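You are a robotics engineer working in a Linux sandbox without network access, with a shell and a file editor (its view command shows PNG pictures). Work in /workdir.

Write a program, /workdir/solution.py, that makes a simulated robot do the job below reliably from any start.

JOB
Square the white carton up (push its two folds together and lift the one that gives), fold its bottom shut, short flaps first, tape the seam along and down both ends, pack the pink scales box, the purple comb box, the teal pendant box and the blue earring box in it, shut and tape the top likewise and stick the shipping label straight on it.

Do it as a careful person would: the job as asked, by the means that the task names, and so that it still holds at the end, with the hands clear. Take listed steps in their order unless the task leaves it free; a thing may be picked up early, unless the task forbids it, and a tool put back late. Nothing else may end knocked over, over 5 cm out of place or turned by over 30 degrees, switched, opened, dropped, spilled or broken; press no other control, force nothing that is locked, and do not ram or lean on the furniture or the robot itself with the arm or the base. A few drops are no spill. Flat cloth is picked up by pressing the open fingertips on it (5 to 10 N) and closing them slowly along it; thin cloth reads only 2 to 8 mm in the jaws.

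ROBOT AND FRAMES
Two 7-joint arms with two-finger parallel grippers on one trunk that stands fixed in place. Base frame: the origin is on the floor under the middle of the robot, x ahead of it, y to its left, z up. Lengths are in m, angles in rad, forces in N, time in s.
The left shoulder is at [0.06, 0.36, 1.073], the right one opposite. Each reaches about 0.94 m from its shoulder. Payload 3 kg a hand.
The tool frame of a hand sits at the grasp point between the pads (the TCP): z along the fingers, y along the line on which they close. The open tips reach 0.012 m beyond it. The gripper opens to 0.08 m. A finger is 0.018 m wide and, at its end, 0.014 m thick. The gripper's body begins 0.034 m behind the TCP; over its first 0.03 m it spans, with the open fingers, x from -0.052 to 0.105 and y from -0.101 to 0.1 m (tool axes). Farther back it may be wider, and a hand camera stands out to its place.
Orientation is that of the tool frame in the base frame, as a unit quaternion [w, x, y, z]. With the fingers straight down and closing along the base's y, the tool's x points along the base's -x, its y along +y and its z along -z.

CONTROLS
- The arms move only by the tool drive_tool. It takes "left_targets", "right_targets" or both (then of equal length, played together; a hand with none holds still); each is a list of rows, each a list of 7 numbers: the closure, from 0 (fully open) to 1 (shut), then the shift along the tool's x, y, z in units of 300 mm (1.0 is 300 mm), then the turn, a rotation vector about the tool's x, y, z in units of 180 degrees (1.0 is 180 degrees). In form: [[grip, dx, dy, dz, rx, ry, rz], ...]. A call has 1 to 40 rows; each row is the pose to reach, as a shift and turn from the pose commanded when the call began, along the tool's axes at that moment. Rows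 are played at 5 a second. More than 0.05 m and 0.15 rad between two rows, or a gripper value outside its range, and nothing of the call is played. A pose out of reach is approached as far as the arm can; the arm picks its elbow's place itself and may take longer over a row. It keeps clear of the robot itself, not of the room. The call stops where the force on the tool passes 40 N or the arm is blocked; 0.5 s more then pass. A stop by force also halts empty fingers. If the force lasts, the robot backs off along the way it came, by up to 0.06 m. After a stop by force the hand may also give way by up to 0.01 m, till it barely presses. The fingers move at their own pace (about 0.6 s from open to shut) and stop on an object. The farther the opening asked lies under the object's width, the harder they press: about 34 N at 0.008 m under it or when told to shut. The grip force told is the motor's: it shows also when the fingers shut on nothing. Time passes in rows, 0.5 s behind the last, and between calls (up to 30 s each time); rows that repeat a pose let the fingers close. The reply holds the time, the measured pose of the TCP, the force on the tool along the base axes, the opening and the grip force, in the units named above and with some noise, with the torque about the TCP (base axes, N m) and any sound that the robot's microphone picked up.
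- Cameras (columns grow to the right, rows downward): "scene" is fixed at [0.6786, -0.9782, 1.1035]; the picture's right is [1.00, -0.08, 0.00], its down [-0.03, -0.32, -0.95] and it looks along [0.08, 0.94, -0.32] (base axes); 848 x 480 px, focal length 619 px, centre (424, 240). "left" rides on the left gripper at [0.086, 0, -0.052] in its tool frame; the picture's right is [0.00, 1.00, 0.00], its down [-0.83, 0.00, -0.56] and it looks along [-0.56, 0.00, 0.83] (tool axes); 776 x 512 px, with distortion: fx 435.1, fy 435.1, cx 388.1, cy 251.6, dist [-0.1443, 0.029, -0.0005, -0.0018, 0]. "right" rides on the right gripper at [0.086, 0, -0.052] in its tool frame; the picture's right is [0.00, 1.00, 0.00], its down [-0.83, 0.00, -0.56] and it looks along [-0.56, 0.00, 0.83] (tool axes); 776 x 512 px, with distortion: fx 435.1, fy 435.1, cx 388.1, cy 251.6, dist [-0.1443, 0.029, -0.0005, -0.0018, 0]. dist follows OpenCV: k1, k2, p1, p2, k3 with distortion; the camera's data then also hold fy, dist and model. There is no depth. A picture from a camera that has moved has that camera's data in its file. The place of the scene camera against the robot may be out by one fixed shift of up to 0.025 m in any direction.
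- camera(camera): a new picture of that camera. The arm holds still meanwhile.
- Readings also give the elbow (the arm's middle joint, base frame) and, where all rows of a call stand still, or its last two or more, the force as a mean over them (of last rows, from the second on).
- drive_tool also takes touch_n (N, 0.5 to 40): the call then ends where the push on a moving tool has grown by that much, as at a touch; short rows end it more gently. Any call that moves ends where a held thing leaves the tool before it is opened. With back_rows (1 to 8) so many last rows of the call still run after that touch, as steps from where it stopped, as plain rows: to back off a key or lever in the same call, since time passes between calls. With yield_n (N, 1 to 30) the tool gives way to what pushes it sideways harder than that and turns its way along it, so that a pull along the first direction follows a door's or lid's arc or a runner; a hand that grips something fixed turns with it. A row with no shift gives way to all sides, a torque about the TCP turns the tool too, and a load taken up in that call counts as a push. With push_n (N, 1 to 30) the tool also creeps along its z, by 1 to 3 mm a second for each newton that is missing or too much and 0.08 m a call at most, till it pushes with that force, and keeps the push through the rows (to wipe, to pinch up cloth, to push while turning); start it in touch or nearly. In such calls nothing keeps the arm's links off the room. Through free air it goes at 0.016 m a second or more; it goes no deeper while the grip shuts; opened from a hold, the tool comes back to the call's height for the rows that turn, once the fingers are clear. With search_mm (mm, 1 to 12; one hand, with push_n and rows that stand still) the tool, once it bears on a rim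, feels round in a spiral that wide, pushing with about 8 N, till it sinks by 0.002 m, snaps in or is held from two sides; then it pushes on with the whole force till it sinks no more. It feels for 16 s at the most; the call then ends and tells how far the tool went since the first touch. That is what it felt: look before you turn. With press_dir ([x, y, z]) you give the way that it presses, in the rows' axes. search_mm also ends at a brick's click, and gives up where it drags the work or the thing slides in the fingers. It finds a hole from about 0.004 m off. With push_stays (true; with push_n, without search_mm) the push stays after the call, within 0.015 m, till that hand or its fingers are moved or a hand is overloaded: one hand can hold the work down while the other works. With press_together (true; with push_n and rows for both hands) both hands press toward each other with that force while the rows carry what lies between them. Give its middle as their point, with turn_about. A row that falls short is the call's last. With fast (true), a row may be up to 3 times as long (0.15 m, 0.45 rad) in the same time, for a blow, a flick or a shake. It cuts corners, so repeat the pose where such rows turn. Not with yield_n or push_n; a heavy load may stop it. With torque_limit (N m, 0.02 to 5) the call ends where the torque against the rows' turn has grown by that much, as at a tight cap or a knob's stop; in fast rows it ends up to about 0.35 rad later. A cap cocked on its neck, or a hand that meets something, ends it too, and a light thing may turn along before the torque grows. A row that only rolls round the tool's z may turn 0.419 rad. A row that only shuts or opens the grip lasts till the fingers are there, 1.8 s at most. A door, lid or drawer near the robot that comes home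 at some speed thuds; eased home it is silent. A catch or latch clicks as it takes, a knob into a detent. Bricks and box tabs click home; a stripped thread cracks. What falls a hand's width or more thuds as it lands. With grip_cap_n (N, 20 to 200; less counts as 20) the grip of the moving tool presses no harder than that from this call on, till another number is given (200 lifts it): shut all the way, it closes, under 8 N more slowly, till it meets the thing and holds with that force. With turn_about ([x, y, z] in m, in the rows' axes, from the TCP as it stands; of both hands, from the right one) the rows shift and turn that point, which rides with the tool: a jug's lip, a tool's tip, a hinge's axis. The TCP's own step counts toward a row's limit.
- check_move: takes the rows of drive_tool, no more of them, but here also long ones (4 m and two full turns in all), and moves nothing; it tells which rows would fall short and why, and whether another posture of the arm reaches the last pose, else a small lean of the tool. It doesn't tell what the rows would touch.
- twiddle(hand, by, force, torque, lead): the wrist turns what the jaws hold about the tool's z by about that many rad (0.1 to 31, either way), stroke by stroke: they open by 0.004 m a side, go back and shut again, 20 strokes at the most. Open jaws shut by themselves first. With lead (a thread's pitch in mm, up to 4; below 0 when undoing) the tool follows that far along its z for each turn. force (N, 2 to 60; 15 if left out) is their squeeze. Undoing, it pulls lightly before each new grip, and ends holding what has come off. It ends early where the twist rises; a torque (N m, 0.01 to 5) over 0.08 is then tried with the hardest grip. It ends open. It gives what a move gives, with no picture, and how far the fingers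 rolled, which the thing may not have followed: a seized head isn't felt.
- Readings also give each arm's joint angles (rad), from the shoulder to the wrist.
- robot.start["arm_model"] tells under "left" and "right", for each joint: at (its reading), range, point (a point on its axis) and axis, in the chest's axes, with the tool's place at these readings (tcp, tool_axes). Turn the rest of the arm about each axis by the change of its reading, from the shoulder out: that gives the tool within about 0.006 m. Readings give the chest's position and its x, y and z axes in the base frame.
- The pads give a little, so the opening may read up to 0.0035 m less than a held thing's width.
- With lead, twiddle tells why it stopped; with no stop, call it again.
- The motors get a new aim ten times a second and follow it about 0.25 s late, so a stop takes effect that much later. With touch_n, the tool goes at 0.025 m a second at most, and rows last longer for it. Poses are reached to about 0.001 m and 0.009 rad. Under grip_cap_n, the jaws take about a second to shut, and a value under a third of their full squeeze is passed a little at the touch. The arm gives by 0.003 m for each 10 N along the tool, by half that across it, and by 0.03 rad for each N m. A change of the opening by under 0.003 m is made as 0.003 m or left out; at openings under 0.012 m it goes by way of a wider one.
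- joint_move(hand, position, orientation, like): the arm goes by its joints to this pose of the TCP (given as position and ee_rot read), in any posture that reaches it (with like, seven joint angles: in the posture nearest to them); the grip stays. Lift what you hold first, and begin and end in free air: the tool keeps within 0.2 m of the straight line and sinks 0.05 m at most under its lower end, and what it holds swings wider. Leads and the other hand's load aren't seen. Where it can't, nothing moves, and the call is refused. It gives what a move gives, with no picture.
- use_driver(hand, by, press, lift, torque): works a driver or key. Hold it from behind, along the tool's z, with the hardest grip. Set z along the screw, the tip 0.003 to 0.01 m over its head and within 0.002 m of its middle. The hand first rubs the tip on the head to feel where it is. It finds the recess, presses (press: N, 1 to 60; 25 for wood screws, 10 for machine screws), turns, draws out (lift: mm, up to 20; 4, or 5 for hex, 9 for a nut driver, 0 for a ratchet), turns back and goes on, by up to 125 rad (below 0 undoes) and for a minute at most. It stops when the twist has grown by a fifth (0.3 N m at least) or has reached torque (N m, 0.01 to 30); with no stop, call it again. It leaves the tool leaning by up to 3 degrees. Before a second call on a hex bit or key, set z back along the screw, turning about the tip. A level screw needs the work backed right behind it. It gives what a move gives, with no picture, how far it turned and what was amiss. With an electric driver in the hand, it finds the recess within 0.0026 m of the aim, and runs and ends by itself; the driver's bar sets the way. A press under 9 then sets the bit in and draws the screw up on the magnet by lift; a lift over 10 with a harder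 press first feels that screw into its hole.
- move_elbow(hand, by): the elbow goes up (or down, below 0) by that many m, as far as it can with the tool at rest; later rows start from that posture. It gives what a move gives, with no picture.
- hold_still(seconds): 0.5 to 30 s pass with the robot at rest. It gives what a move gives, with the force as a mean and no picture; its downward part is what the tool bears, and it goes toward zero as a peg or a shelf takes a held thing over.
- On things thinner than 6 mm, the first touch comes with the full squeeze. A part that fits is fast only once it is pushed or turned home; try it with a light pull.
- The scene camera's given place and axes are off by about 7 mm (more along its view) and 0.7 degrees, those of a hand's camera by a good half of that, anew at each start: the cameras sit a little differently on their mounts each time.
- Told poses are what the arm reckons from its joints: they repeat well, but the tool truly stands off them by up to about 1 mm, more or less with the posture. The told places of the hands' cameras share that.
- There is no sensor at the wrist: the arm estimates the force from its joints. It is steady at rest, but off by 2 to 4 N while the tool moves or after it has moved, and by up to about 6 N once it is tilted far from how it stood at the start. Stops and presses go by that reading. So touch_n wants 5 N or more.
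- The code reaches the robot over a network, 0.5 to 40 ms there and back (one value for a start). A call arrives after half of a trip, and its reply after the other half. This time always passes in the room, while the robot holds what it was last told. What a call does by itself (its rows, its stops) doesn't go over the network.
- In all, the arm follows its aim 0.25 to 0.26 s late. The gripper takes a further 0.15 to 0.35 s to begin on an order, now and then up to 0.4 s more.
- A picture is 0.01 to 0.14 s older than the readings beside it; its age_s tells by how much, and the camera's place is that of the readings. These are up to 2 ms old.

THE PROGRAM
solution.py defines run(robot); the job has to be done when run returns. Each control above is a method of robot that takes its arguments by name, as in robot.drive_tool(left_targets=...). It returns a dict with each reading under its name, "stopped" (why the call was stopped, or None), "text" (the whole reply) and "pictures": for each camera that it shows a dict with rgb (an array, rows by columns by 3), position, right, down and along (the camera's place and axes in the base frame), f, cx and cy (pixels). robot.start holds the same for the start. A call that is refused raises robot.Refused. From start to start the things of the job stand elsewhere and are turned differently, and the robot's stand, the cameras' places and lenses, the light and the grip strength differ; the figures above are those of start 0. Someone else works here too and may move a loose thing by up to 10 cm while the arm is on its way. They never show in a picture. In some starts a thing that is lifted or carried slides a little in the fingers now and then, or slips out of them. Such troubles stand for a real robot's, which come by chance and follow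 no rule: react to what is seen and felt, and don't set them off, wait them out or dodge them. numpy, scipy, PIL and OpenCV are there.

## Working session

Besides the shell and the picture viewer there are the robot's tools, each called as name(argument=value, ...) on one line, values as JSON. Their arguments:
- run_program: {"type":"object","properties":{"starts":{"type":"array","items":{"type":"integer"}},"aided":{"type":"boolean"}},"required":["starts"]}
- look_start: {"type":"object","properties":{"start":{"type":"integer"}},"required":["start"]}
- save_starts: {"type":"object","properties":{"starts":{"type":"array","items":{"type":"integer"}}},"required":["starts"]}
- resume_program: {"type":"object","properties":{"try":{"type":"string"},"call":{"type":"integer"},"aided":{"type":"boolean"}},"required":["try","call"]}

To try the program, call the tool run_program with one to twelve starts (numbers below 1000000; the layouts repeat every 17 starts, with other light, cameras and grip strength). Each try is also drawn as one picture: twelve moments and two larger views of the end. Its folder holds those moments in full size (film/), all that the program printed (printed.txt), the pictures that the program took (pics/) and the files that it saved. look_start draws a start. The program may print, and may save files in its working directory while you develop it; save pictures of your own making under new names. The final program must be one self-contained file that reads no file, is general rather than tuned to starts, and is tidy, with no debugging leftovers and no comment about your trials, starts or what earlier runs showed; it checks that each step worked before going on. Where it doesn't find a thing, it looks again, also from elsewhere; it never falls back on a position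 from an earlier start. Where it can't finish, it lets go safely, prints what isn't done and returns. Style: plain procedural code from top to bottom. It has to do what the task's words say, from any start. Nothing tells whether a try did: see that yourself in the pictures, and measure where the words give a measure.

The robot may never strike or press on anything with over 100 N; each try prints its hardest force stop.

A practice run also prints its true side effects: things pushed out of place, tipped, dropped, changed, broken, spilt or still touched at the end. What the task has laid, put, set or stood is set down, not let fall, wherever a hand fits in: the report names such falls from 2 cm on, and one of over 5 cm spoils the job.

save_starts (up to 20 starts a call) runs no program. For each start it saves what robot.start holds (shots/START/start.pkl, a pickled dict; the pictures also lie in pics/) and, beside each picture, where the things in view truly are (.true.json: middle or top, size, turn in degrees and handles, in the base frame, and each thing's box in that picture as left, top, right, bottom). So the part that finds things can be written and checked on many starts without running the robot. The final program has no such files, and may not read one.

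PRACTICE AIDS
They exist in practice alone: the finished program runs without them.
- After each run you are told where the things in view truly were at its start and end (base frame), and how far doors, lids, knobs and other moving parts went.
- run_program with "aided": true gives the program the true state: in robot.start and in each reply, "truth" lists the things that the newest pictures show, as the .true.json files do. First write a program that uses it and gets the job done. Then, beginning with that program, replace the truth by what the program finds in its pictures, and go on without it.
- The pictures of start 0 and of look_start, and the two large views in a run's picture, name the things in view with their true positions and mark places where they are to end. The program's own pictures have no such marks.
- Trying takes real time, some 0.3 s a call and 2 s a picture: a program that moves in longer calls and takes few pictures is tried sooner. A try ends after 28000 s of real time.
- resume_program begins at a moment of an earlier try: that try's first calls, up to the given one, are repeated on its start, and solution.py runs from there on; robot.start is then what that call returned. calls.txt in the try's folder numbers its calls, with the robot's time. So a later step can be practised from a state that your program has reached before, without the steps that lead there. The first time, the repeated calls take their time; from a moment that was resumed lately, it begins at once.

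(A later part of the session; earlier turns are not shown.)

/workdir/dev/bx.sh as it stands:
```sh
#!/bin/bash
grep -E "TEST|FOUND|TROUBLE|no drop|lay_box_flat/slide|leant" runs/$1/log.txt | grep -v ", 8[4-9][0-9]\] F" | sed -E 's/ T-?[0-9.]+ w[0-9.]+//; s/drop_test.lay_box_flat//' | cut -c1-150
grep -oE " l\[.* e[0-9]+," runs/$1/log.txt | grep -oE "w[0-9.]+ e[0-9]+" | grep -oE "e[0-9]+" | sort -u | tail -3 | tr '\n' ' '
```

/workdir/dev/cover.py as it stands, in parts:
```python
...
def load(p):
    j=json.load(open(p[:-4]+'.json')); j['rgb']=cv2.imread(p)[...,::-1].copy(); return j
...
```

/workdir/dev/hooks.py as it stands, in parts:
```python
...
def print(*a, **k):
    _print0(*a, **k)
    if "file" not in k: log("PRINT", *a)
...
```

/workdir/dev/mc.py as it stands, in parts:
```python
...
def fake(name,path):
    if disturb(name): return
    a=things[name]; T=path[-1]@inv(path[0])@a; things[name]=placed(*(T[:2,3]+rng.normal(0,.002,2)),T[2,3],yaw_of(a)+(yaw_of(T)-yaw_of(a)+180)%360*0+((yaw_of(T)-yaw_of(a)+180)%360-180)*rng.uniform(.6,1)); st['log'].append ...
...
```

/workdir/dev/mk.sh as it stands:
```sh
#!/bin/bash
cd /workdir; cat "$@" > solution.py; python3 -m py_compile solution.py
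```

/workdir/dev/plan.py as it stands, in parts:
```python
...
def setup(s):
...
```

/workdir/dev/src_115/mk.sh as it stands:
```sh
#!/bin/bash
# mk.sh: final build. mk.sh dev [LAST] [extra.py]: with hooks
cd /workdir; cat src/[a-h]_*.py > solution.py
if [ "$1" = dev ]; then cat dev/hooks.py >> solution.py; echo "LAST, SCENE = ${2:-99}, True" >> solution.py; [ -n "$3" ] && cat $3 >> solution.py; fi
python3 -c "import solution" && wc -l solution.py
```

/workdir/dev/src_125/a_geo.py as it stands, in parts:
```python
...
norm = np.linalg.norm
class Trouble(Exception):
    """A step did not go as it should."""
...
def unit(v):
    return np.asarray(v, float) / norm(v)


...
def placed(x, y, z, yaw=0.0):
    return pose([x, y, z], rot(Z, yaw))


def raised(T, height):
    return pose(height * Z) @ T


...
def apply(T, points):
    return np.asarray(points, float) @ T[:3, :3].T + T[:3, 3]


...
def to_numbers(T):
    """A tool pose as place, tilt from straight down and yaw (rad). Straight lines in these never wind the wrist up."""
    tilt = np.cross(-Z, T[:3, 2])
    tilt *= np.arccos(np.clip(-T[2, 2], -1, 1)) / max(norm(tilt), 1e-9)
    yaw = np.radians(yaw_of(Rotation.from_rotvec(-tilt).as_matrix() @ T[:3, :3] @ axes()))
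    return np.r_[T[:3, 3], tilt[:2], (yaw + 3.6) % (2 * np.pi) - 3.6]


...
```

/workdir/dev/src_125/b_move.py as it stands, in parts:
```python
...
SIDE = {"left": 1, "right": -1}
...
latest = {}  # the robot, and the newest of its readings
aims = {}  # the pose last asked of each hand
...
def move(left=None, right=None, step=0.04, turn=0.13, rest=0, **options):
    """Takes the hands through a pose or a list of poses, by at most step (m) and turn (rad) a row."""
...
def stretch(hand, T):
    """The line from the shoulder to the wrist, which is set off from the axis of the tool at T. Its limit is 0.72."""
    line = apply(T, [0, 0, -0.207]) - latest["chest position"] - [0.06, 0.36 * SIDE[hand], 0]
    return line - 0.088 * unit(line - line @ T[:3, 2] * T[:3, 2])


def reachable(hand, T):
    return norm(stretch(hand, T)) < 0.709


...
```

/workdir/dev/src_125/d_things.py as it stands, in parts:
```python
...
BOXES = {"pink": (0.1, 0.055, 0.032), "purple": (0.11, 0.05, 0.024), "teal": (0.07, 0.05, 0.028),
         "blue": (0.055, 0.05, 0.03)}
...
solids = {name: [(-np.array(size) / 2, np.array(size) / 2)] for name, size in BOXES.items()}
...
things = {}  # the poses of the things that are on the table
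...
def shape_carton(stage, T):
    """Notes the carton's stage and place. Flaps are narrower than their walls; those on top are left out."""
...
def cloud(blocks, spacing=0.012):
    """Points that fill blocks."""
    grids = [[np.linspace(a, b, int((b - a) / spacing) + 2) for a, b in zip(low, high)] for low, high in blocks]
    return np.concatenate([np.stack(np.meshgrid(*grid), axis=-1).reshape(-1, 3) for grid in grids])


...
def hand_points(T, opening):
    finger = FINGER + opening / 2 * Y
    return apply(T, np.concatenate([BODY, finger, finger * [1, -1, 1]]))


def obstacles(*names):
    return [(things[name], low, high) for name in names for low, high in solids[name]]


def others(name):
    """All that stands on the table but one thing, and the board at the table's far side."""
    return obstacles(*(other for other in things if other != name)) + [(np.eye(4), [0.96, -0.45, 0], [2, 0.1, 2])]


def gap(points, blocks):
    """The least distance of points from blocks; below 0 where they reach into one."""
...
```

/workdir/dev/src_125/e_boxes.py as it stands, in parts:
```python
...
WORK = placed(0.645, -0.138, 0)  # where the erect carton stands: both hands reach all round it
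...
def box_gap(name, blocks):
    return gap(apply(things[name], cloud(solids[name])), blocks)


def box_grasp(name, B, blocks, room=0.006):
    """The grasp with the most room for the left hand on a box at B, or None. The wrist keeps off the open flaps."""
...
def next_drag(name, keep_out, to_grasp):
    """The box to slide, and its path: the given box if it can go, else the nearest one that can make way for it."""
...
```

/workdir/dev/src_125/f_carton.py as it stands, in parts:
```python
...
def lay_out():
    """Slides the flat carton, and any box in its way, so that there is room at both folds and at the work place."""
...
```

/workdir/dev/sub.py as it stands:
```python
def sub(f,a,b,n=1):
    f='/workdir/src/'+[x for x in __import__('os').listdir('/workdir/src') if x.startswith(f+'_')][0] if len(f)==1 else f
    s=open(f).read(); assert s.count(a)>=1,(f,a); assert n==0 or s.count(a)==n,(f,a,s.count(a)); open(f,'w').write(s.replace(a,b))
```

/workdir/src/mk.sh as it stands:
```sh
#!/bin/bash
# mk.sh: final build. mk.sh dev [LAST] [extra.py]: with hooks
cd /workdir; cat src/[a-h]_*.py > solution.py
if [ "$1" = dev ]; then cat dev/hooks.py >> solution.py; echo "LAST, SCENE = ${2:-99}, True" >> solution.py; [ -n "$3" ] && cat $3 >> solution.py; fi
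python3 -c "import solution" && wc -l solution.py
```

View /workdir/runs/128_start69/film.png

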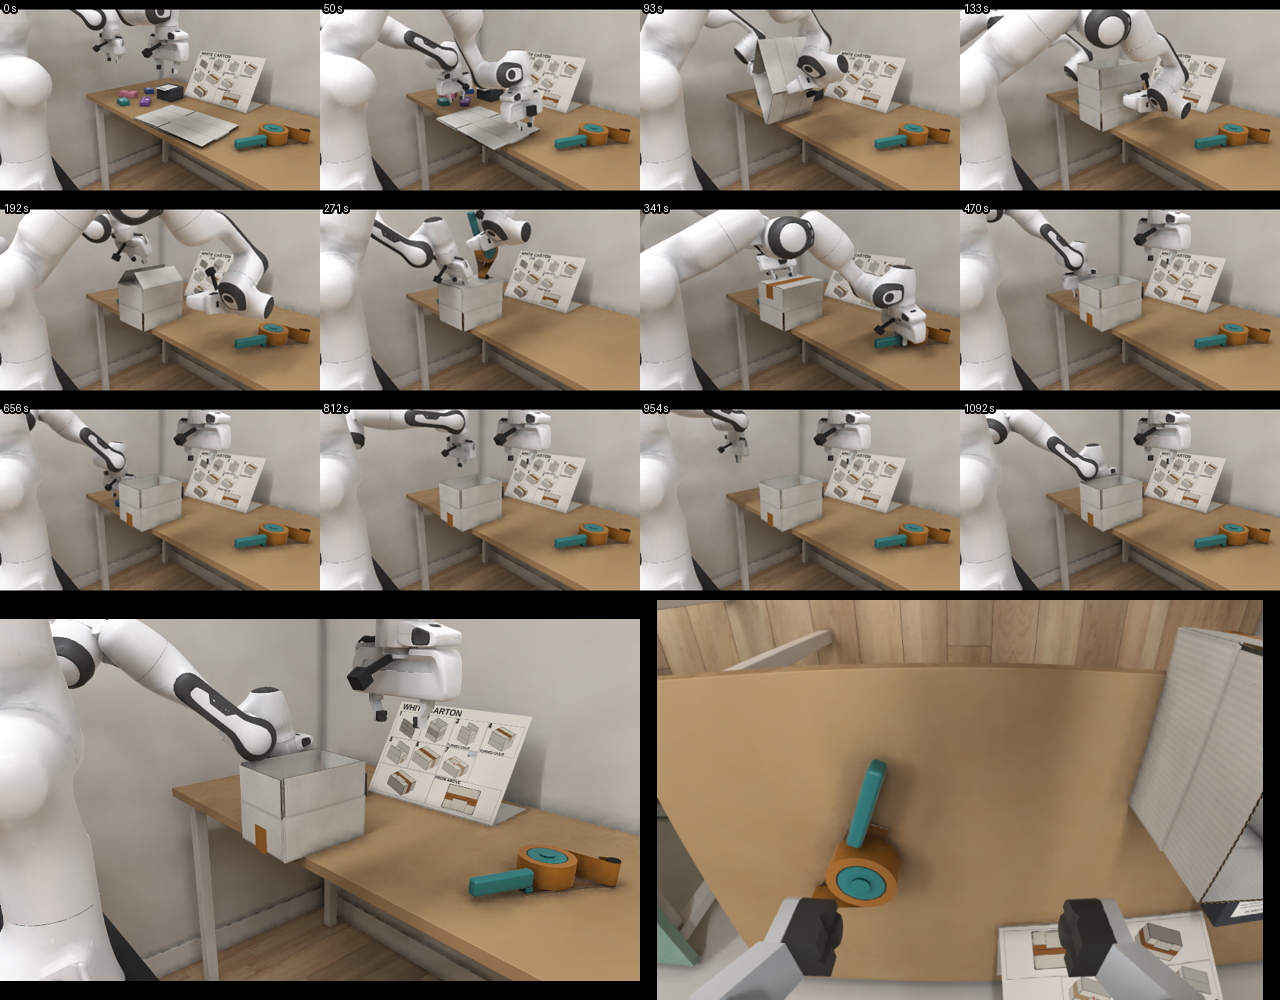

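```bash
cd /workdir; sed -n 195,224p runs/128_start69/log.txt | cut -c1-170; cat dev/kin.py | head -60; cat dev/mc.py
```

```text
   pic v030_left_locate
   see teal True 0.73 [ 0.7139 -0.0125] -101.5  0.2s
   see pink True 0.85 [0.756  0.2276] -58.0  0.3s
   see purple True 0.71 [0.7592 0.0583] 47.4  0.2s
   see blue True 0.86 [0.6962 0.0957] -153.2  0.2s
320 t710 drag_box/grip:173 l[697, -12, 980] F[0, -1, -2] T-0.10 w20.0 e10,117
321 t714 hover/travel:221 l[754, 63, 818] F[0, 2, -2] T-0.09 w20.0 e10,111
   pic v031_left_hover
   see purple True 0.76 [0.7602 0.0591] 47.2  0.3s
323 t716 pick_box/drag_box:688 l[756, 65, 787] F[1, 1, -2] T-0.20 w20.0 e10,110
324 t718 drag_box/slide:229 l[756, 64, 778] F[2, 0, -1] T-0.11 w20.0 e10,109 TOUCH
325 t724 drag_box/slide:232 l[876, 203, 778] F[-1, -1, 5] T-0.06 w19.8 e24,104
326 t725 pick_box/drag_box:694 l[876, 205, 823] F[1, 0, -2] T-0.07 w20.0 e23,107
327 t728 locate/travel:221 l[740, 200, 979] F[-1, 1, -2] T-0.14 w20.0 e13,119
   pic v032_left_locate
   see purple True 1.00 [0.8786 0.199 ] 46.5  0.3s
329 t732 drag_box/grip:173 l[740, 200, 979] F[-1, 1, -2] T-0.14 w20.0 e13,119
330 t738 hover/travel:221 l[721, -8, 827] F[0, 0, -2] T-0.12 w20.0 e12,116
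   pic v033_left_hover
   see teal True 0.94 [ 0.7124 -0.0038] -100.7  0.3s
332 t741 drag_box/grip:173 l[721, -8, 827] F[-1, 0, -2] T-0.11 w20.0 e12,116
333 t745 hover/travel:221 l[734, 9, 825] F[-2, 0, -1] T-0.39 w20.0 e8,111
334 t746 travel/settle:181 l[735, 9, 826] F[-1, -1, -1] T-0.28 w20.0 e8,111
   pic v034_left_hover
   see teal True 1.00 [ 0.7125 -0.0032] -100.6  0.2s
336 t748 pick_box/drag_box:688 l[736, 8, 801] F[0, 1, -2] T-0.10 w20.0 e8,110 the left forearm leant on something, up to 17 N
337 t750 drag_box/slide:229 l[739, 4, 802] F[0, -1, -2] T-0.09 w20.0 e8,110 the left forearm leant on something, up to 46 N hardest press of base, trunk or arm so far: 45
PRINT The teal box did not slide all the way, because the arm stopped: stopped in row 5 (left hand): the arm was blocked (forearm on something outside); the commanded pos
338 t751 pick_box/drag_box:694 l[739, 6, 851] F[0, 1, -3] T-0.15 w20.0 e8,112 the left forearm leant on something, up to 11 N hardest press of base, trunk or arm so far: 
339 t755 locate/travel:221 l[693, -2, 979] F[1, 0, -2] T-0.01 w20.0 e10,117 hardest press of base, trunk or arm so far: 45 N stops so far: 1
import numpy as np, pickle
from scipy.spatial.transform import Rotation as Rot
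ST=pickle.load(open('/workdir/shots/0/start.pkl','rb')); AM=ST['arm_model']; CH=np.array([0,0,1.073])
def rod(a,t):
    K=np.array([[0,-a[2],a[1]],[a[2],0,-a[0]],[-a[1],a[0],0]]); return np.eye(3)+np.sin(t)*K+(1-np.cos(t))*K@K
M={h:dict(at=np.array(m['at']),rng=np.array(m['range']),pt=np.array(m['point'])+CH,ax=np.array([np.array(a)/np.linalg.norm(a) for a in m['axis']]),tcp=np.array(m['tcp'])+CH,R=Rot.from_matrix(np.array(m['tool_axes']).T).as_matrix()) for h,m in AM.items()}
def fk(h,q):
    m=M[h]; R=np.eye(3); t=np.zeros(3); P=[];A=[]
    for i in range(7):
        P.append(R@m['pt'][i]+t); A.append(R@m['ax'][i])
        Ri=rod(m['ax'][i],q[i]-m['at'][i]); t=t+R@(m['pt'][i]-Ri@m['pt'][i]); R=R@Ri
    T=np.eye(4); T[:3,:3]=R@m['R']; T[:3,3]=R@m['tcp']+t
    return T,np.array(P),np.array(A)
def ik(h,T,q,it=60,mid=0.0):
    m=M[h]; q=np.array(q,float); lo,hi=m['rng'].T
    for k in range(it):
        F,P,A=fk(h,q)
        e=np.r_[T[:3,3]-F[:3,3],0.3*Rot.from_matrix(T[:3,:3]@F[:3,:3].T).as_rotvec()]
        if np.linalg.norm(e)<2e-4 and k>2: break
        J=np.vstack([np.cross(A,F[:3,3]-P).T,0.3*A.T])
        n=np.linalg.norm(e); e2=e*min(1,0.08/max(n,1e-9))
        w=np.ones(7)
        for _ in range(3):
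            Jw=J*w; Ji=Jw.T@np.linalg.inv(Jw@Jw.T+1e-4*np.eye(6)); dq=w*(Ji@e2)
            bad=((q+dq<lo)|(q+dq>hi))&(w>0)
            if not bad.any(): break
            w[bad]=0
        s=(q-(lo+hi)/2)/((hi-lo)/2); g=-mid*s**5
        dq+=g-np.linalg.pinv(J,1e-3)@(J@g)
        q=np.clip(q+dq,lo,hi)
    return q,np.linalg.norm(e)
def between(A,B,s):
    w=Rot.from_matrix(A[:3,:3].T@B[:3,:3]).as_rotvec(); T=np.eye(4)
    T[:3,3]=A[:3,3]+s*(B[:3,3]-A[:3,3]); T[:3,:3]=A[:3,:3]@Rot.from_rotvec(s*w).as_matrix(); return T
def follow(h,Ts,q=None,verbose=True):
    q=M[h]['at'] if q is None else q; out=[]
    for T in Ts:
        A=fk(h,q)[0]; worst=0
        n=int(max(np.linalg.norm(A[:3,3]-T[:3,3])/0.05,Rot.from_matrix(A[:3,:3].T@T[:3,:3]).magnitude()/0.2))+1
        for i in range(n):
            q,e=ik(h,between(A,T,(i+1)/n),q,25,0.15); worst=max(worst,e)
        lo,hi=M[h]['rng'].T
        if verbose: print(h,np.round(T[:3,3],3),'err %.3f worst %.3f'%(e,worst),np.round(q,2),'margin %.2f j%d'%(np.minimum(q-lo,hi-q).min(),np.minimum(q-lo,hi-q).argmin()+1))
        out.append((q,e))
    return out
if __name__=='__main__':
    print(fk('left',[0.298, 0.862, 0.077, 1.127, -0.065, 1.159, 0.374])[0])
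    print(fk('right',[0.485, 0.585, -0.239, 1.733, -0.358, 0.215, 0.656])[0])
import sys; sys.path.insert(0,'/workdir/dev')
from plan import *
import plan
rng=np.random.default_rng(0); st={}
def disturb(name):
    if name!=st['who']: return False
    st['who']=None
    for _ in range(200):
        a,d=rng.uniform(0,2*np.pi),rng.uniform(.05,.1); B=things[name]; T=placed(B[0,3]+d*np.cos(a),B[1,3]+d*np.sin(a),B[2,3],yaw_of(B)+rng.uniform(-15,15))
        bl=[b for b in others(name) if not (b[0] is things['label'] and b[1][2]>-0.01)]
        if all(gap(apply(between(B,T,s),cloud(solids[name])),bl)>0.002 for s in (.3,.6,1)) and T[0,3]>0.58 and T[0,3]<0.9 and T[1,3]<0.43:
            things[name]=T; st['log'].append('moved %s %s'%(name,T[:2,3].round(3))); return True
    return False
def fake(name,path):
    if disturb(name): return
    a=things[name]; T=path[-1]@inv(path[0])@a; things[name]=placed(*(T[:2,3]+rng.normal(0,.002,2)),T[2,3],yaw_of(a)+(yaw_of(T)-yaw_of(a)+180)%360*0+((yaw_of(T)-yaw_of(a)+180)%360-180)*rng.uniform(.6,1)); st['log'].append('drag %s %s'%(name,things[name][:2,3].round(3))); st['n']+=1
vt.drag_box=fake
def trial(s,seed):
    global rng; rng=np.random.default_rng([s,seed]); setup(s); st.update(who=list(BOXES)[seed%4],log=[],n=0)
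    try: lay_out()
    except Done: pass
    shape_carton('open',WORK@placed(*rng.normal(0,.003,2),0))
    for n in BOXES:
        for i in range(10):
            if box_grasp(n,things[n],others(n)) is None: fake(*next_drag(n,[],True))
            elif not disturb(n): break
        else: raise Trouble('loop '+n)
        del things[n]
if __name__=='__main__':
  part=int(sys.argv[1]); N=int(sys.argv[2]); bad=tot=drags=0; t00=time.time()
  for s in range(17):
    for seed in range(N):
        if (s+seed)%2!=part: continue
        tot+=1
        try: trial(s,seed)
        except Trouble as e:
            bad+=1; print(s,seed,e,st['log'],flush=True); pickle.dump((dict(things),dict(solids)),open('dev/mc_%d_%d.pkl'%(s,seed),'wb'))
        drags+=st['n']
  print('bad',bad,'of',tot,'drags',drags,'time %.0f'%(time.time()-t00))
```

```bash
cd /workdir && cp -r src dev/src_128 && cat > dev/wr.py <<'EOF'
exec(open('/workdir/dev/vt.py').read())
import kin
def wrist_points(T, sides=(0, 0.04, 0.08), backs=(0, 0.08, 0.16)):
    line = stretch("left", T); W = latest["chest position"] + np.array([0.06, 0.36, 0]) + line
    a = unit(np.cross(T[:3, 2], line))
    return np.array([W + s * a - b * unit(line) for s in sides for b in backs])
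latest['chest position']=np.array([0,0,1.073])
if __name__=='__main__':
  for run in ('128_start69','122_start69','124_start69'):
    for f in sorted(glob.glob('runs/%s/v*_left_hover.json'%run)):
        j=json.load(open(f)); T=np.array(j['hands']['left']); th={k:np.array(v) for k,v in j['things'].items()}
        shape_carton('open',th['carton'])
        for dz in (-0.04,):
            P=wrist_points(raised(T,dz)); g=gap(P,obstacles('carton')); n=to_numbers(T)
            if g<0.12: print(run[:3],f.split('/')[-1][:4],T[:3,3].round(3),'tilt',np.degrees(n[3:5]).round(),'yaw %.0f'%np.degrees(n[5]),'w%.0f'%(j['opening']*1000),'gap %.3f'%g, 'W',P[0].round(3),'lobe',P[6].round(3))
EOF
python3 dev/wr.py; ls /usr/share/*/franka* /opt 2>/dev/null | head
```

```text
128 v007 [0.666 0.04  0.819] tilt [ 0. -0.] yaw -60 w20 gap 0.086 W [0.589 0.081 0.986] lobe [0.551 0.01  0.986]
128 v031 [0.754 0.063 0.818] tilt [ -8. -13.] yaw -30 w20 gap 0.105 W [0.63  0.122 0.956] lobe [0.599 0.048 0.959]
128 v033 [ 0.721 -0.008  0.827] tilt [-29.  -1.] yaw -117 w20 gap 0.116 W [0.632 0.112 0.955] lobe [0.611 0.045 0.992]
128 v034 [0.735 0.009 0.826] tilt [  0. -15.] yaw -90 w20 gap 0.048 W [0.609 0.055 0.966] lobe [ 0.569 -0.014  0.956]
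128 v036 [0.721 0.011 0.826] tilt [ -0. -15.] yaw -90 w20 gap 0.051 W [0.595 0.057 0.967] lobe [ 0.554 -0.011  0.956]
128 v038 [0.733 0.01  0.826] tilt [ -0. -15.] yaw -90 w20 gap 0.048 W [0.607 0.056 0.966] lobe [ 0.566 -0.013  0.955]
128 v040 [0.722 0.011 0.825] tilt [  0. -15.] yaw -90 w20 gap 0.049 W [0.596 0.057 0.965] lobe [ 0.555 -0.011  0.954]
128 v042 [0.734 0.01  0.826] tilt [  0. -15.] yaw -90 w20 gap 0.048 W [0.607 0.055 0.966] lobe [ 0.567 -0.013  0.955]
128 v044 [0.733 0.008 0.826] tilt [  0. -15.] yaw -90 w20 gap 0.047 W [0.608 0.054 0.966] lobe [ 0.567 -0.014  0.956]
128 v046 [0.733 0.009 0.826] tilt [  0. -15.] yaw -90 w20 gap 0.048 W [0.607 0.055 0.967] lobe [ 0.567 -0.013  0.956]
128 v048 [0.721 0.011 0.826] tilt [  0. -15.] yaw -90 w20 gap 0.050 W [0.595 0.057 0.966] lobe [ 0.554 -0.01   0.955]
128 v052 [0.703 0.1   0.801] tilt [ 0. -0.] yaw -155 w66 gap 0.117 W [0.622 0.132 0.968] lobe [0.592 0.058 0.967]
128 v068 [0.722 0.011 0.825] tilt [ -0. -15.] yaw -90 w20 gap 0.051 W [0.597 0.058 0.966] lobe [ 0.556 -0.01   0.955]
122 v034 [0.759 0.058 0.816] tilt [0. 0.] yaw -30 w20 gap 0.091 W [0.678 0.093 0.983] lobe [0.647 0.02  0.983]
122 v041 [0.654 0.046 0.824] tilt [0. 0.] yaw -60 w20 gap 0.093 W [0.577 0.087 0.991] lobe [0.54  0.016 0.991]
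122 v068 [0.744 0.09  0.82 ] tilt [ 0. -0.] yaw 0 w20 gap 0.116 W [0.662 0.122 0.987] lobe [0.632 0.047 0.987]
122 v069 [0.755 0.084 0.82 ] tilt [ 0. -0.] yaw 0 w20 gap 0.110 W [0.673 0.116 0.987] lobe [0.644 0.041 0.986]
122 v071 [0.655 0.085 0.823] tilt [ 0. -0.] yaw -0 w20 gap 0.119 W [0.575 0.121 0.99 ] lobe [0.541 0.049 0.99 ]
122 v100 [ 0.67  -0.003  0.823] tilt [-15.  -0.] yaw -90 w20 gap 0.094 W [0.589 0.086 0.973] lobe [0.556 0.015 0.992]
124 v034 [0.783 0.082 0.816] tilt [-0. -0.] yaw -30 w20 gap 0.106 W [0.701 0.114 0.983] lobe [0.672 0.039 0.983]
124 v074 [0.69  0.06  0.825] tilt [0. 0.] yaw -0 w20 gap 0.101 W [0.611 0.098 0.992] lobe [0.577 0.026 0.992]
/opt:
app
gl
rq
seen
seen.out
tools
```

```bash
cd /workdir && PYTHONPATH=dev python3 - <<'EOF'
from sub import sub
sub('b','''def stretch(hand, T):
    """The line from the shoulder to the wrist, which is set off from the axis of the tool at T. Its limit is 0.72."""
    line = apply(T, [0, 0, -0.207]) - latest["chest position"] - [0.06, 0.36 * SIDE[hand], 0]
''','''def shoulder(hand):
    return np.add(latest["chest position"], [0.06, 0.36 * SIDE[hand], 0])


def stretch(hand, T):
    """The line from the shoulder to the wrist, which is set off from the axis of the tool at T. Its limit is 0.72."""
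    line = apply(T, [0, 0, -0.207]) - shoulder(hand)
''')
sub('e','''def is_free(T, blocks):
    """Whether the left hand, nearly shut, can be at T."""
    points = hand_points(T, 0.02)
    return (-170 < np.degrees(to_numbers(T)[5]) < 70 and reachable("left", T)
''','''def forearm_gap(T):
    """How far the left wrist and forearm, which bulge to the right, keep from the carton with the tool at T."""
    line = stretch("left", T)
    bulge = 0.08 * unit(np.cross(T[:3, 2], line))
    core = [shoulder("left") + share * line + side * bulge for share in (0.76, 0.88, 1) for side in (0, 0.5, 1)]
    return gap(np.array(core), obstacles("carton")) - 0.068


def is_free(T, blocks):
    """Whether the left hand, nearly shut, can be at T."""
    points = hand_points(T, 0.02)
    return (-170 < np.degrees(to_numbers(T)[5]) < 70 and reachable("left", T) and forearm_gap(T) > 0.008
''')
EOF
cat dev/plan.py | head -40; cat > dev/mc2.py <<'EOF'
# a box has slipped and lies flat near the open carton: does the planner get it (and the rest) packed?
import sys; sys.path.insert(0,'/workdir/dev')
from mc import *
import mc
if len(sys.argv)>3: vt.forearm_gap=lambda T:1
def pick(n):
    low, high = solids["carton"][0]; beside = [(things["carton"], low - 0.035, high + 0.035)]
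    for i in range(10):
        if box_grasp(n,things[n],others(n)) is not None: return
        fake(*(next_drag(n, beside, False) if box_gap(n, beside) < 0 else next_drag(n, [], True)))
    raise Trouble('loop '+n)
def trial(s,seed):
    rng=mc.rng=np.random.default_rng([s,seed]); setup(s); st.update(who=None,log=[],n=0)
    try: lay_out()
    except Done: pass
    shape_carton('open',WORK@placed(*rng.normal(0,.003,2),0))
    for k,n in enumerate(BOXES):
        pick(n)
        if k==seed%4:
            for _ in range(500):
                T=placed(rng.uniform(.6,.76),rng.uniform(-.025,.06),things[n][2,3],rng.uniform(-180,180))
                if gap(apply(T,cloud(solids[n])),others(n))>0.002: things[n]=T; break
            st['log'].append('dropped %s %s'%(n,T[:2,3].round(3))); pick(n)
        del things[n]
part=int(sys.argv[1]); N=int(sys.argv[2]); bad=tot=drags=0; t00=time.time()
for s in range(17):
    for seed in range(N):
        if (s+seed)%2!=part: continue
        tot+=1
        try: trial(s,seed)
        except Trouble as e:
            bad+=1; print(s,seed,e,st['log'][-3:],flush=True); pickle.dump((dict(things),dict(solids)),open('dev/mc_%d_%d.pkl'%(s,seed),'wb'))
        drags+=st['n']
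print('bad',bad,'of',tot,'drags',drags,'time %.0f'%(time.time()-t00))
EOF
(timeout 560 python3 dev/mc2.py 0 4 > dev/mc_a.txt 2>&1 &) ; timeout 560 python3 dev/mc2.py 1 4 > dev/mc_b.txt 2>&1; sleep 5; cat dev/mc_a.txt dev/mc_b.txt | cut -c1-220
```

```text
from vt import *
NM={"pink": "pink scales box", "purple": "purple comb box", "teal": "teal pendant box", "blue": "blue earring box", "gun": "teal tape gun", "label": "shipping label"}
import vt
latest['chest position']=np.array([0,0,1.073])
def setup(s):
    T={}
    for k in (s,s+17,s+34):
        if k<37: T={**truthof(k),**T}
    things.clear(); c=T['white carton']; shape_carton('flat',placed(*c['centre'],c['yaw']+90)@pose([0,-.085,0]))
    for k,n in NM.items():
        if n in T: things[k]=placed(*T[n]['centre'],T[n]['yaw']+90*(k=='label'))
    G=pickle.load(open('dev/guns.pkl','rb')) if os.path.exists('dev/guns.pkl') else {}
    if s not in G:
        best=(None,0)
        for k in (s,s+17):
            r=search([shot(k,'right')],models['gun'],np.array([.78,-.52,TABLE+.029]),0.14,np.arange(-27,28,9),0.008)
            if r[1]>best[1]: best=r
        G[s]=best; pickle.dump(G,open('dev/guns.pkl','wb'))
    things['gun']=G[s][0]
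def fake(name,path):
    a=things[name]; things[name]=path[-1]@inv(path[0])@a; print('  drag',name,a[:2,3].round(2),'->',things[name][:2,3].round(2),'%.0f'%(yaw_of(things[name])-yaw_of(a)),'%.1fs'%(time.time()-t0))
vt.drag_box=fake
class Done(Exception): pass
def g(*a,**k): raise Done
vt.grip=g
if __name__=='__main__':
  for s in (map(int,sys.argv[1:]) if sys.argv[1:] else range(17)):
    setup(s); t0=time.time(); print('layout',s,'carton',things['carton'][:2,3].round(3),'label',things['label'][:2,3].round(2),round(yaw_of(things['label'])),'gun',things['gun'][:2,3].round(2))
    try:
        try: lay_out()
        except Done as e:
            tb=e.__traceback__
            while tb.tb_frame.f_code.co_name!='lay_out': tb=tb.tb_next
            L=tb.tb_frame.f_locals; print('  goal',L['goal'][:2,3],'worth %.3f'%L['worth'](L['goal']))
        shape_carton('open',WORK); print('  --')
        for n in BOXES:
            for i in range(8):
                if box_grasp(n,things[n],others(n)) is not None: break
                fake(*next_drag(n,[],True))
            else: print('  LOOP',n)
13 3 there is no room to take the blue box ['drag pink [0.627 0.094]', 'drag purple [0.666 0.119]', 'dropped blue [ 0.749 -0.003]']
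bad 1 of 34 drags 129 time 268
10 3 there is no room to take the blue box ['drag purple [0.691 0.107]', 'drag purple [0.694 0.124]', 'dropped blue [0.743 0.007]']
14 1 there is no room to take the purple box ['drag purple [0.665 0.099]', 'dropped purple [ 0.739 -0.014]']
15 2 there is no room to take the teal box ['drag purple [0.7   0.102]', 'drag purple [0.663 0.099]', 'dropped teal [0.743 0.004]']
bad 3 of 34 drags 126 time 270
```

```bash
cd /workdir && rm -f dev/mc_*_*.pkl; python3 - <<'EOF'
s=open('dev/mc.py').read()
s=s.replace("fake(*next_drag(n,[],True))","fake(*(next_drag(n, beside, False) if box_gap(n, beside) < 0 else next_drag(n, [], True)))")
s=s.replace("    for n in BOXES:\n        for i in range(10):","    low, high = solids['carton'][0]; beside = [(things['carton'], low - 0.035, high + 0.035)]\n    for n in BOXES:\n        for i in range(10):")
open('dev/mc.py','w').write(s)
EOF
(timeout 560 python3 dev/mc.py 0 6 > dev/mc_a.txt 2>&1 &) ; timeout 560 python3 dev/mc.py 1 6 > dev/mc_b.txt 2>&1; sleep 15; cat dev/mc_a.txt dev/mc_b.txt | cut -c1-220
sed -i 's/^PLAN = .*/PLAN = [("pink", "side"), ("teal", "end"), ("teal", "side near"), ("blue", "end"), ("teal", "side"), ("blue", "side near"), ("teal", "end"), ("blue", "side"), ("teal", "side")]/' dev/x_box2.py && src/mk.sh dev 6 dev/x_box2.py
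```

```text
1 5 there is no room to take the purple box ['moved purple [0.807 0.007]']
bad 1 of 51 drags 128 time 341
bad 0 of 51 drags 129 time 349
1673 solution.py
```

resume_program(try="102_start69", call=207, aided=true)

```text
start 69: the program ran to its end; ended at 1555 s after 497 calls; force stops 2, the hardest at 65 N; side effects: none; picture: runs/129_start69/film.png
truly, at the start (base frame, m): white carton middle [0.72, -0.195, 0.742], turned -86.0 degrees; pink scales box middle [0.758, 0.228, 0.756], turned -58.0 degrees; white carton inside top [0.676, -0.198, 0.828], turned -86.0 degrees; purple comb box middle [0.76, 0.058, 0.752], turned -134.0 degrees; teal pendant box middle [0.657, 0.129, 0.754], turned 80.0 degrees; blue earring box middle [0.901, 0.206, 0.755], turned -23.0 degrees; shipping label middle [0.899, 0.033, 0.815], turned -85.0 degrees; white carton back bottom flap middle [0.638, -0.371, 0.752], turned to 0.0 degrees (shut 90.0, open 0.0); white carton front bottom flap middle [0.627, -0.201, 0.742], turned to 0.0 degrees (shut 90.0, open 0.0); white carton right bottom flap middle [0.645, -0.406, 0.745], turned to -0.0 degrees (shut 90.0, open 0.0); white carton left bottom flap middle [0.628, -0.166, 0.749], turned to 0.0 degrees (shut 90.0, open 0.0); white carton back wall middle [0.732, -0.364, 0.752], turned to 178.0 degrees (shut 90.0, open 0.0); white carton right wall middle [0.734, -0.4, 0.745], turned to 2.0 degrees (shut 90.0, open 0.0); white carton left wall middle [0.718, -0.16, 0.749], turned to 2.0 degrees (shut 90.0, open 0.0); white carton back top flap middle [0.826, -0.358, 0.752], turned to 0.0 degrees (shut 90.0, open 0.0); white carton right top flap middle [0.824, -0.393, 0.745], turned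 to -0.0 degrees (shut 90.0, open 0.0)
truly, at the end (base frame, m): white carton middle [0.646, -0.052, 0.792], turned 1.0 degrees; pink scales box middle [0.68, 0.215, 0.756], turned -91.0 degrees; purple comb box middle [0.76, 0.058, 0.752], turned -134.0 degrees; teal pendant box middle [0.679, 0.218, 0.786], turned -87.0 degrees; blue earring box middle [0.656, 0.291, 0.767], turned -95.0 degrees; shipping label middle [0.899, 0.033, 0.815], turned -85.0 degrees; white carton back top flap middle [0.642, -0.225, 0.886], turned to 0.5 degrees (shut 90.0, open 0.0); white carton front top flap middle [0.646, -0.052, 0.886], turned to 0.8 degrees (shut 90.0, open 0.0); white carton back wall middle [0.642, -0.225, 0.792], turned to 88.1 degrees (shut 90.0, open 0.0); white carton left top flap middle [0.522, -0.14, 0.882], turned to 0.1 degrees (shut 90.0, open 0.0); label feeder middle [0.925, 0.036, 0.777], turned -85.0 degrees; white carton right top flap middle [0.766, -0.138, 0.882], turned to 0.0 degrees (shut 90.0, open 0.0); teal tape gun middle [0.839, -0.617, 0.769], turned -22.0 degrees; white carton left wall middle [0.522, -0.14, 0.792], turned to 91.9 degrees (shut 90.0, open 0.0)
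truly, parts that move: white carton back bottom flap turns from 90 (shut) to 0 (open) degrees: 0 at the start, 0 to 90.2 on the way, 90.2 at the end; white carton front bottom flap turns from 90 (shut) to 0 (open) degrees: 0 at the start, 0 to 90.2 on the way, 90.2 at the end; white carton right bottom flap turns from 90 (shut) to 0 (open) degrees: -0 at the start, -0 to 90 on the way, 90 at the end; white carton left bottom flap turns from 90 (shut) to 0 (open) degrees: 0 at the start, 0 to 90.6 on the way, 90.6 at the end; white carton back wall turns from 90 (shut) to 0 (open) degrees: 178 at the start, 88.1 to 178 on the way, 88.1 at the end; white carton right wall turns from 90 (shut) to 0 (open) degrees: 2 at the start, 2 to 91.9 on the way, 91.9 at the end; white carton left wall turns from 90 (shut) to 0 (open) degrees: 2 at the start, 2 to 91.9 on the way, 91.9 at the end; white carton back top flap turns from 90 (shut) to 0 (open) degrees: 0 at the start, 0 to 0.5 on the way, 0.5 at the end
TROUBLE teal side near the arm stopped: stopped in row 7 (left hand): the force on the tool passed its limit at 48 N (the readings are from after the stop); the commanded pose is now the measured one
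TROUBLE blue end the arm stopped: a pose is out of reach
The pink box did not slide all the way, because the arm stopped: stopped in row 7 (left hand): the force on the tool passed its limit at 65 N (the readings are from after the stop); the commanded pose is now the measured one.
TROUBLE teal side the teal box could not be grasped
TROUBLE blue side near the blue box could not be grasped
TROUBLE teal end the teal box could not be grasped
TROUBLE blue side the blue box could not be grasped
TROUBLE teal side the teal box could not be grasped
```

```bash
cd /workdir; src/mk.sh; dev/bx.sh 129_start69 | head -70; grep -n "limit" runs/129_start69/log.txt | cut -c1-160
```

```text
1540 solution.py
#### TEST pink side
FOUND pink box [0.673 0.049 0.774] tilt 22 xz -0.37 ([0.675, 0.049, 0.771], -95.0, 18)
252 t551 lay_box_flat/slide:233 l[671, 82, 816] F[-1, 0, 0] e24,124 TOUCH
253 t553 lay_box_flat/slide:236 l[650, 53, 810] F[0, 0, 0] e23,124
FOUND pink box [0.665 0.03  0.756] tilt 0 xz 0.00 ([0.666, 0.031, 0.756], -95.0, 0)
#### TEST teal end
FOUND teal box [0.765 0.154 0.754] tilt 0 xz 0.00 ([0.767, 0.154, 0.754], -162.0, 0)
#### TEST teal side near
FOUND teal box [ 0.655 -0.004  0.782] tilt 0 xz 0.00 ([0.655, -0.001, 0.786], -94.0, 0)
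314 t701 lay_box_flat/slide:233 l[657, -3, 814] F[-2, 2, 4] e15,123 TOUCH
315 t703 lay_box_flat/slide:236 l[671, 19, 814] F[-6, 3, 11] e16,123 stops so far: 1, the hardest at 48 N stopped in row 7 (left hand): the force on t
TROUBLE the arm stopped: stopped in row 7 (left hand): the force on the tool passed its limit at 48 N (the readings are from after the stop); the comm
PRINT TROUBLE teal side near the arm stopped: stopped in row 7 (left hand): the force on the tool passed its limit at 48 N (the readings are from afte
#### TEST blue end
TROUBLE the arm stopped: a pose is out of reach
PRINT TROUBLE blue end the arm stopped: a pose is out of reach
#### TEST teal side
TROUBLE the teal box could not be grasped
PRINT TROUBLE teal side the teal box could not be grasped
#### TEST blue side near
TROUBLE the blue box could not be grasped
PRINT TROUBLE blue side near the blue box could not be grasped
#### TEST teal end
TROUBLE the teal box could not be grasped
PRINT TROUBLE teal end the teal box could not be grasped
#### TEST blue side
TROUBLE the blue box could not be grasped
PRINT TROUBLE blue side the blue box could not be grasped
#### TEST teal side
TROUBLE the teal box could not be grasped
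PRINT TROUBLE teal side the teal box could not be grasped
e7 e8 e9 191:315 t703 lay_box_flat/slide:236 l[671, 19, 814] F[-6, 3, 11] T-0.08 w0.0 e16,123 stops so far: 1, the hardest at 48 N stopped in row 7 (left hand): the forc
193:TROUBLE the arm stopped: stopped in row 7 (left hand): the force on the tool passed its limit at 48 N (the readings are from after the stop); the commanded 
194:PRINT TROUBLE teal side near the arm stopped: stopped in row 7 (left hand): the force on the tool passed its limit at 48 N (the readings are from after the 
362:415 t910 drag_box/slide:236 l[676, 89, 812] F[2, 1, 1] T0.10 w19.9 e10,118 stops so far: 2, the hardest at 65 N stopped in row 7 (left hand): the force on t
364:PRINT The pink box did not slide all the way, because the arm stopped: stopped in row 7 (left hand): the force on the tool passed its limit at 65 N (the rea
```

View /workdir/runs/129_start69/film.png

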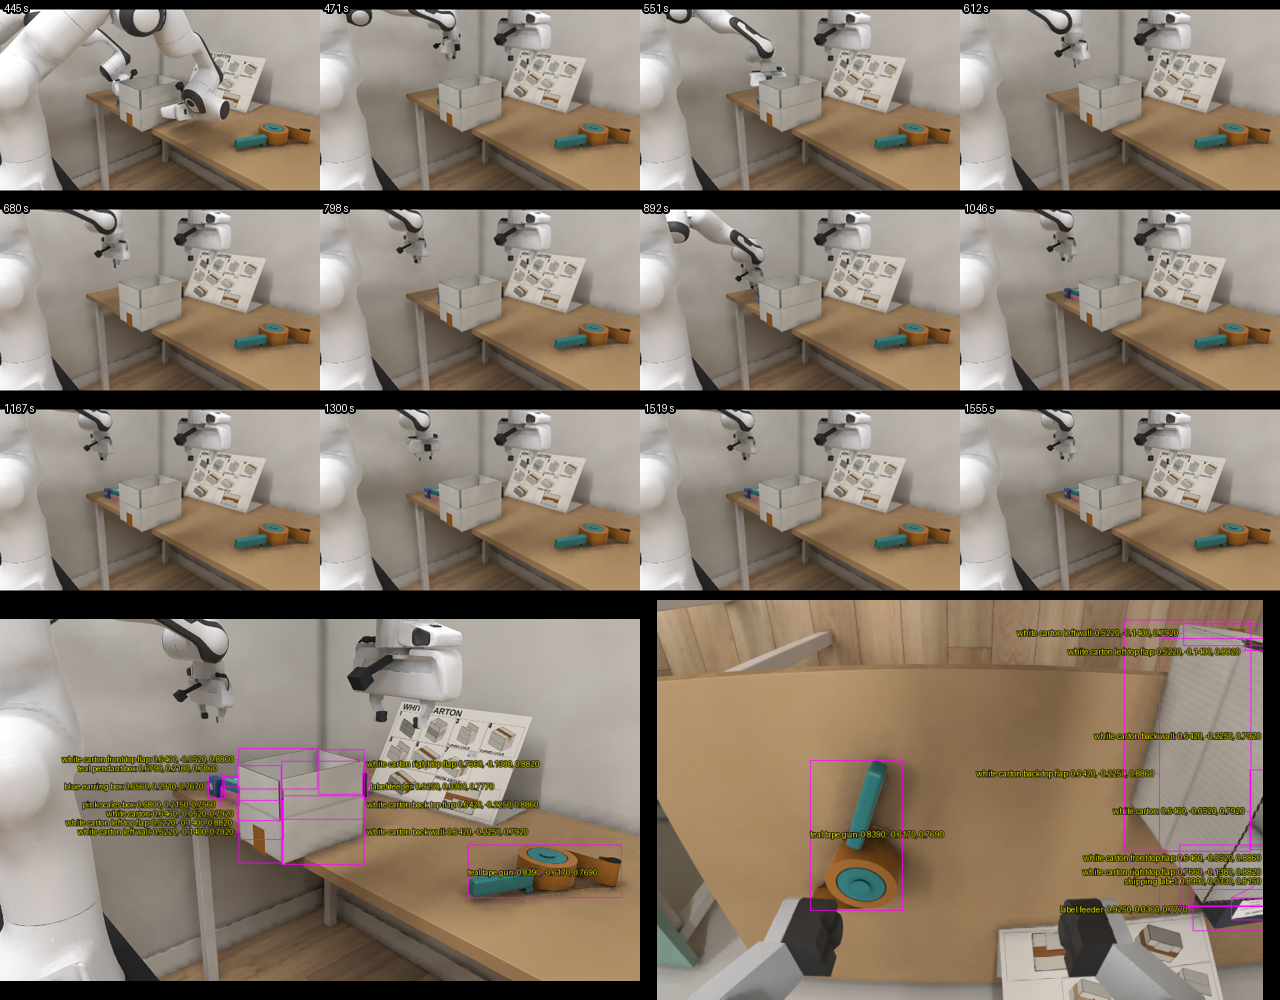

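```bash
cd /workdir && grep -n -A14 "TEST blue end" runs/129_start69/log.txt | cut -c1-150 | head -24; grep -B12 "at 65 N (the" runs/129_start69/log.txt | cut -c1-150 | head -14; echo; grep -hE "slide_gun_out" runs/{099,10[3-9]}_*/log.txt | cut -c1-110 | head; echo; grep -hE "drag_box/slide:23[0-9]|drag_box:[0-9]+" runs/{10[0-3],12[2-9]}_*/log.txt | grep -oE "F\[.*\] T" | python3 -c "
import sys,re,numpy as np
a=np.array([np.linalg.norm([int(x) for x in re.findall(r'-?\d+',l)[:3]]) for l in sys.stdin]); print(len(a),np.percentile(a,[50,90,99,100]))"
```

```text
198:#### TEST blue end
199-318 t709 locate/travel:225 l[740, 205, 980] F[0, 1, -2] T-0.17 w79.7 e18,125 stops so far: 1, the hardest at 48 N
200-     = C[.646 -.052 .792] y1.0 t90 fb=90 lw=92
201-   pic v029_left_locate
202-   see blue True 1.00 [0.899  0.2064] -21.6 err [-2  0  0] 1 0.2s
203-   see pink False 0.43 [0.6648 0.0293] -94.8 err [-6 -4  0] 0 0.3s
204-   see purple True 1.00 [0.7588 0.058 ] 46.4 err [-1  0  0] 0 0.3s
205-   see teal True 0.70 [ 0.6665 -0.0181] 88.2 err [  5 -23 -32] 2 0.3s
206-320 t714 drag_box/grip:173 l[740, 205, 980] F[0, 1, -1] T-0.15 w20.4 e18,125 stops so far: 1, the hardest at 48 N
207-321 t717 hover/travel:225 l[900, 206, 825] F[1, 1, -2] T-0.15 w20.4 e21,109 stops so far: 1, the hardest at 48 N
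208-     = C[.646 -.052 .792] y1.0 t90 lw=92
209-   pic v030_left_hover
210-   see blue True 0.96 [0.9008 0.2055] -21.5 err [0 0 0] 1 0.3s
211-323 t719 pick_box/drag_box:700 l[903, 205, 796] F[-1, 0, -1] T-0.30 w20.4 e22,106 stops so far: 1, the hardest at 48 N
212-324 t721 drag_box/slide:233 l[903, 205, 785] F[1, 1, -1] T-0.23 w20.4 e22,105 stops so far: 1, the hardest at 48 N TOUCH
   pic v051_left_locate
   see pink False 0.14 [0.6726 0.2331] -94.8 err [ -1 199   0] 0 0.3s
408 t896 locate/travel:225 l[570, 233, 980] F[0, 0, -2] T-0.16 w20.0 e14,131 stops so far: 1, the hardest at 48 N
   pic v052_left_locate
   see pink True 0.53 [0.6727 0.0333] -94.5 err [-1 -1  0] 1 0.4s
410 t902 drag_box/grip:173 l[570, 233, 980] F[0, 0, -2] T-0.18 w20.0 e14,131 stops so far: 1, the hardest at 48 N
411 t905 hover/travel:225 l[675, 61, 824] F[0, 2, -1] T-0.18 w20.0 e10,117 stops so far: 1, the hardest at 48 N
     = C[.646 -.052 .792] y1.0 t90 Bb=90 fb=90 lw=92
   pic v053_left_hover
   see pink True 0.62 [0.6734 0.0338] -95.0 err [-1  0  0] -0 0.3s
413 t907 pick_box/drag_box:700 l[675, 61, 812] F[0, 2, 0] T-0.03 w20.0 e10,117 stops so far: 1, the hardest at 48 N TOUCH
414 t908 drag_box/slide:233 l[675, 61, 812] F[-1, 0, 3] T-0.01 w20.0 e10,117 stops so far: 1, the hardest at 48 N TOUCH
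415 t910 drag_box/slide:236 l[676, 89, 812] F[2, 1, 1] T0.10 w19.9 e10,118 stops so far: 2, the hardest at 65 N stopped in row 7 (left hand): the forc
     = pink[.676 .036 .756] y-95.0 t0; teal[.675 .034 .786] y-91.0 t0

157 t370 free_gun/slide_gun_out:1232 r[620, -343, 807] F[2, 0, 0] T0.20 w50.3 e-43,130 TOUCH
158 t379 free_gun/slide_gun_out:1234 r[760, -500, 807] F[-3, -1, 9] T0.04 w50.3 e-48,121
159 t385 free_gun/slide_gun_out:1234 r[761, -500, 806] F[1, -1, 9] T0.15 w50.2 e-44,122
219 t559 free_gun/slide_gun_out:1232 r[655, -361, 807] F[0, -1, 0] T0.13 w50.0 e-49,126 TOUCH
220 t568 free_gun/slide_gun_out:1234 r[761, -500, 807] F[0, -3, 7] T0.04 w49.6 e-51,119
221 t572 free_gun/slide_gun_out:1234 r[760, -500, 807] F[-1, 0, 8] T0.30 w50.0 e-48,121
278 t743 free_gun/slide_gun_out:1232 r[684, -353, 806] F[3, 0, -1] T0.44 w50.3 e-12,110 TOUCH
279 t751 free_gun/slide_gun_out:1234 r[761, -500, 806] F[1, 0, 10] T0.13 w50.5 e-24,108
280 t756 free_gun/slide_gun_out:1234 r[761, -500, 806] F[-1, 0, 8] T-0.05 w50.3 e-24,109
158 t369 free_gun/slide_gun_out:1238 r[629, -337, 807] F[1, -1, 0] T0.01 w50.0 e-43,130 TOUCH

267 [2.23606798 5.19615242 8.88896217 9.53939201]
```

```bash
cd /workdir && PYTHONPATH=dev python3 - <<'EOF'
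from sub import sub
sub('b','''    """Feels for a thing down to below the path's start, presses on it by so much more and draws it along the path."""
    touched = move(**{hand: raised(path[0], -below)}, step=0.002, touch_n=5)
    if touched:
        rise = aims[hand][2, 3] - press - path[0][2, 3]
        move(**{hand: [raised(T, rise) for T in path]}, step=0.008, turn=0.06, rest=1)
    return touched
''','''    """Feels for a thing down to below the path's start, presses on it by so much more and draws it along the path.

    Returns False if nothing is there, or if the hand catches on the way.
    """
    if not move(**{hand: raised(path[0], -below)}, step=0.002, touch_n=5):
        return False
    rise = aims[hand][2, 3] - press - path[0][2, 3]
    return not move(**{hand: [raised(T, rise) for T in path]}, step=0.005, turn=0.06, rest=1, touch_n=25)
''')
sub('e','''    pulls = [P for spared''','''    dip = -0.004 * (B[2, 2] < 0.99)  # lying level on another box, it cannot give way downward
    pulls = [P for spared''')
sub('e','''((0.005, 0), (0.025, -0.004), (far, -0.004))''','''((0.005, 0), (0.025, dip), (far, dip))''')
EOF
sed -i 's/^PLAN = .*/PLAN = [("pink", "side"), ("teal", "end"), ("teal", "side near"), ("teal", "side"), ("purple", "side"), ("teal", "on"), ("teal", "end"), ("pink", "side near"), ("teal", "side")]/' dev/x_box2.py && src/mk.sh dev 6 dev/x_box2.py
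```

```text
1676 solution.py
```

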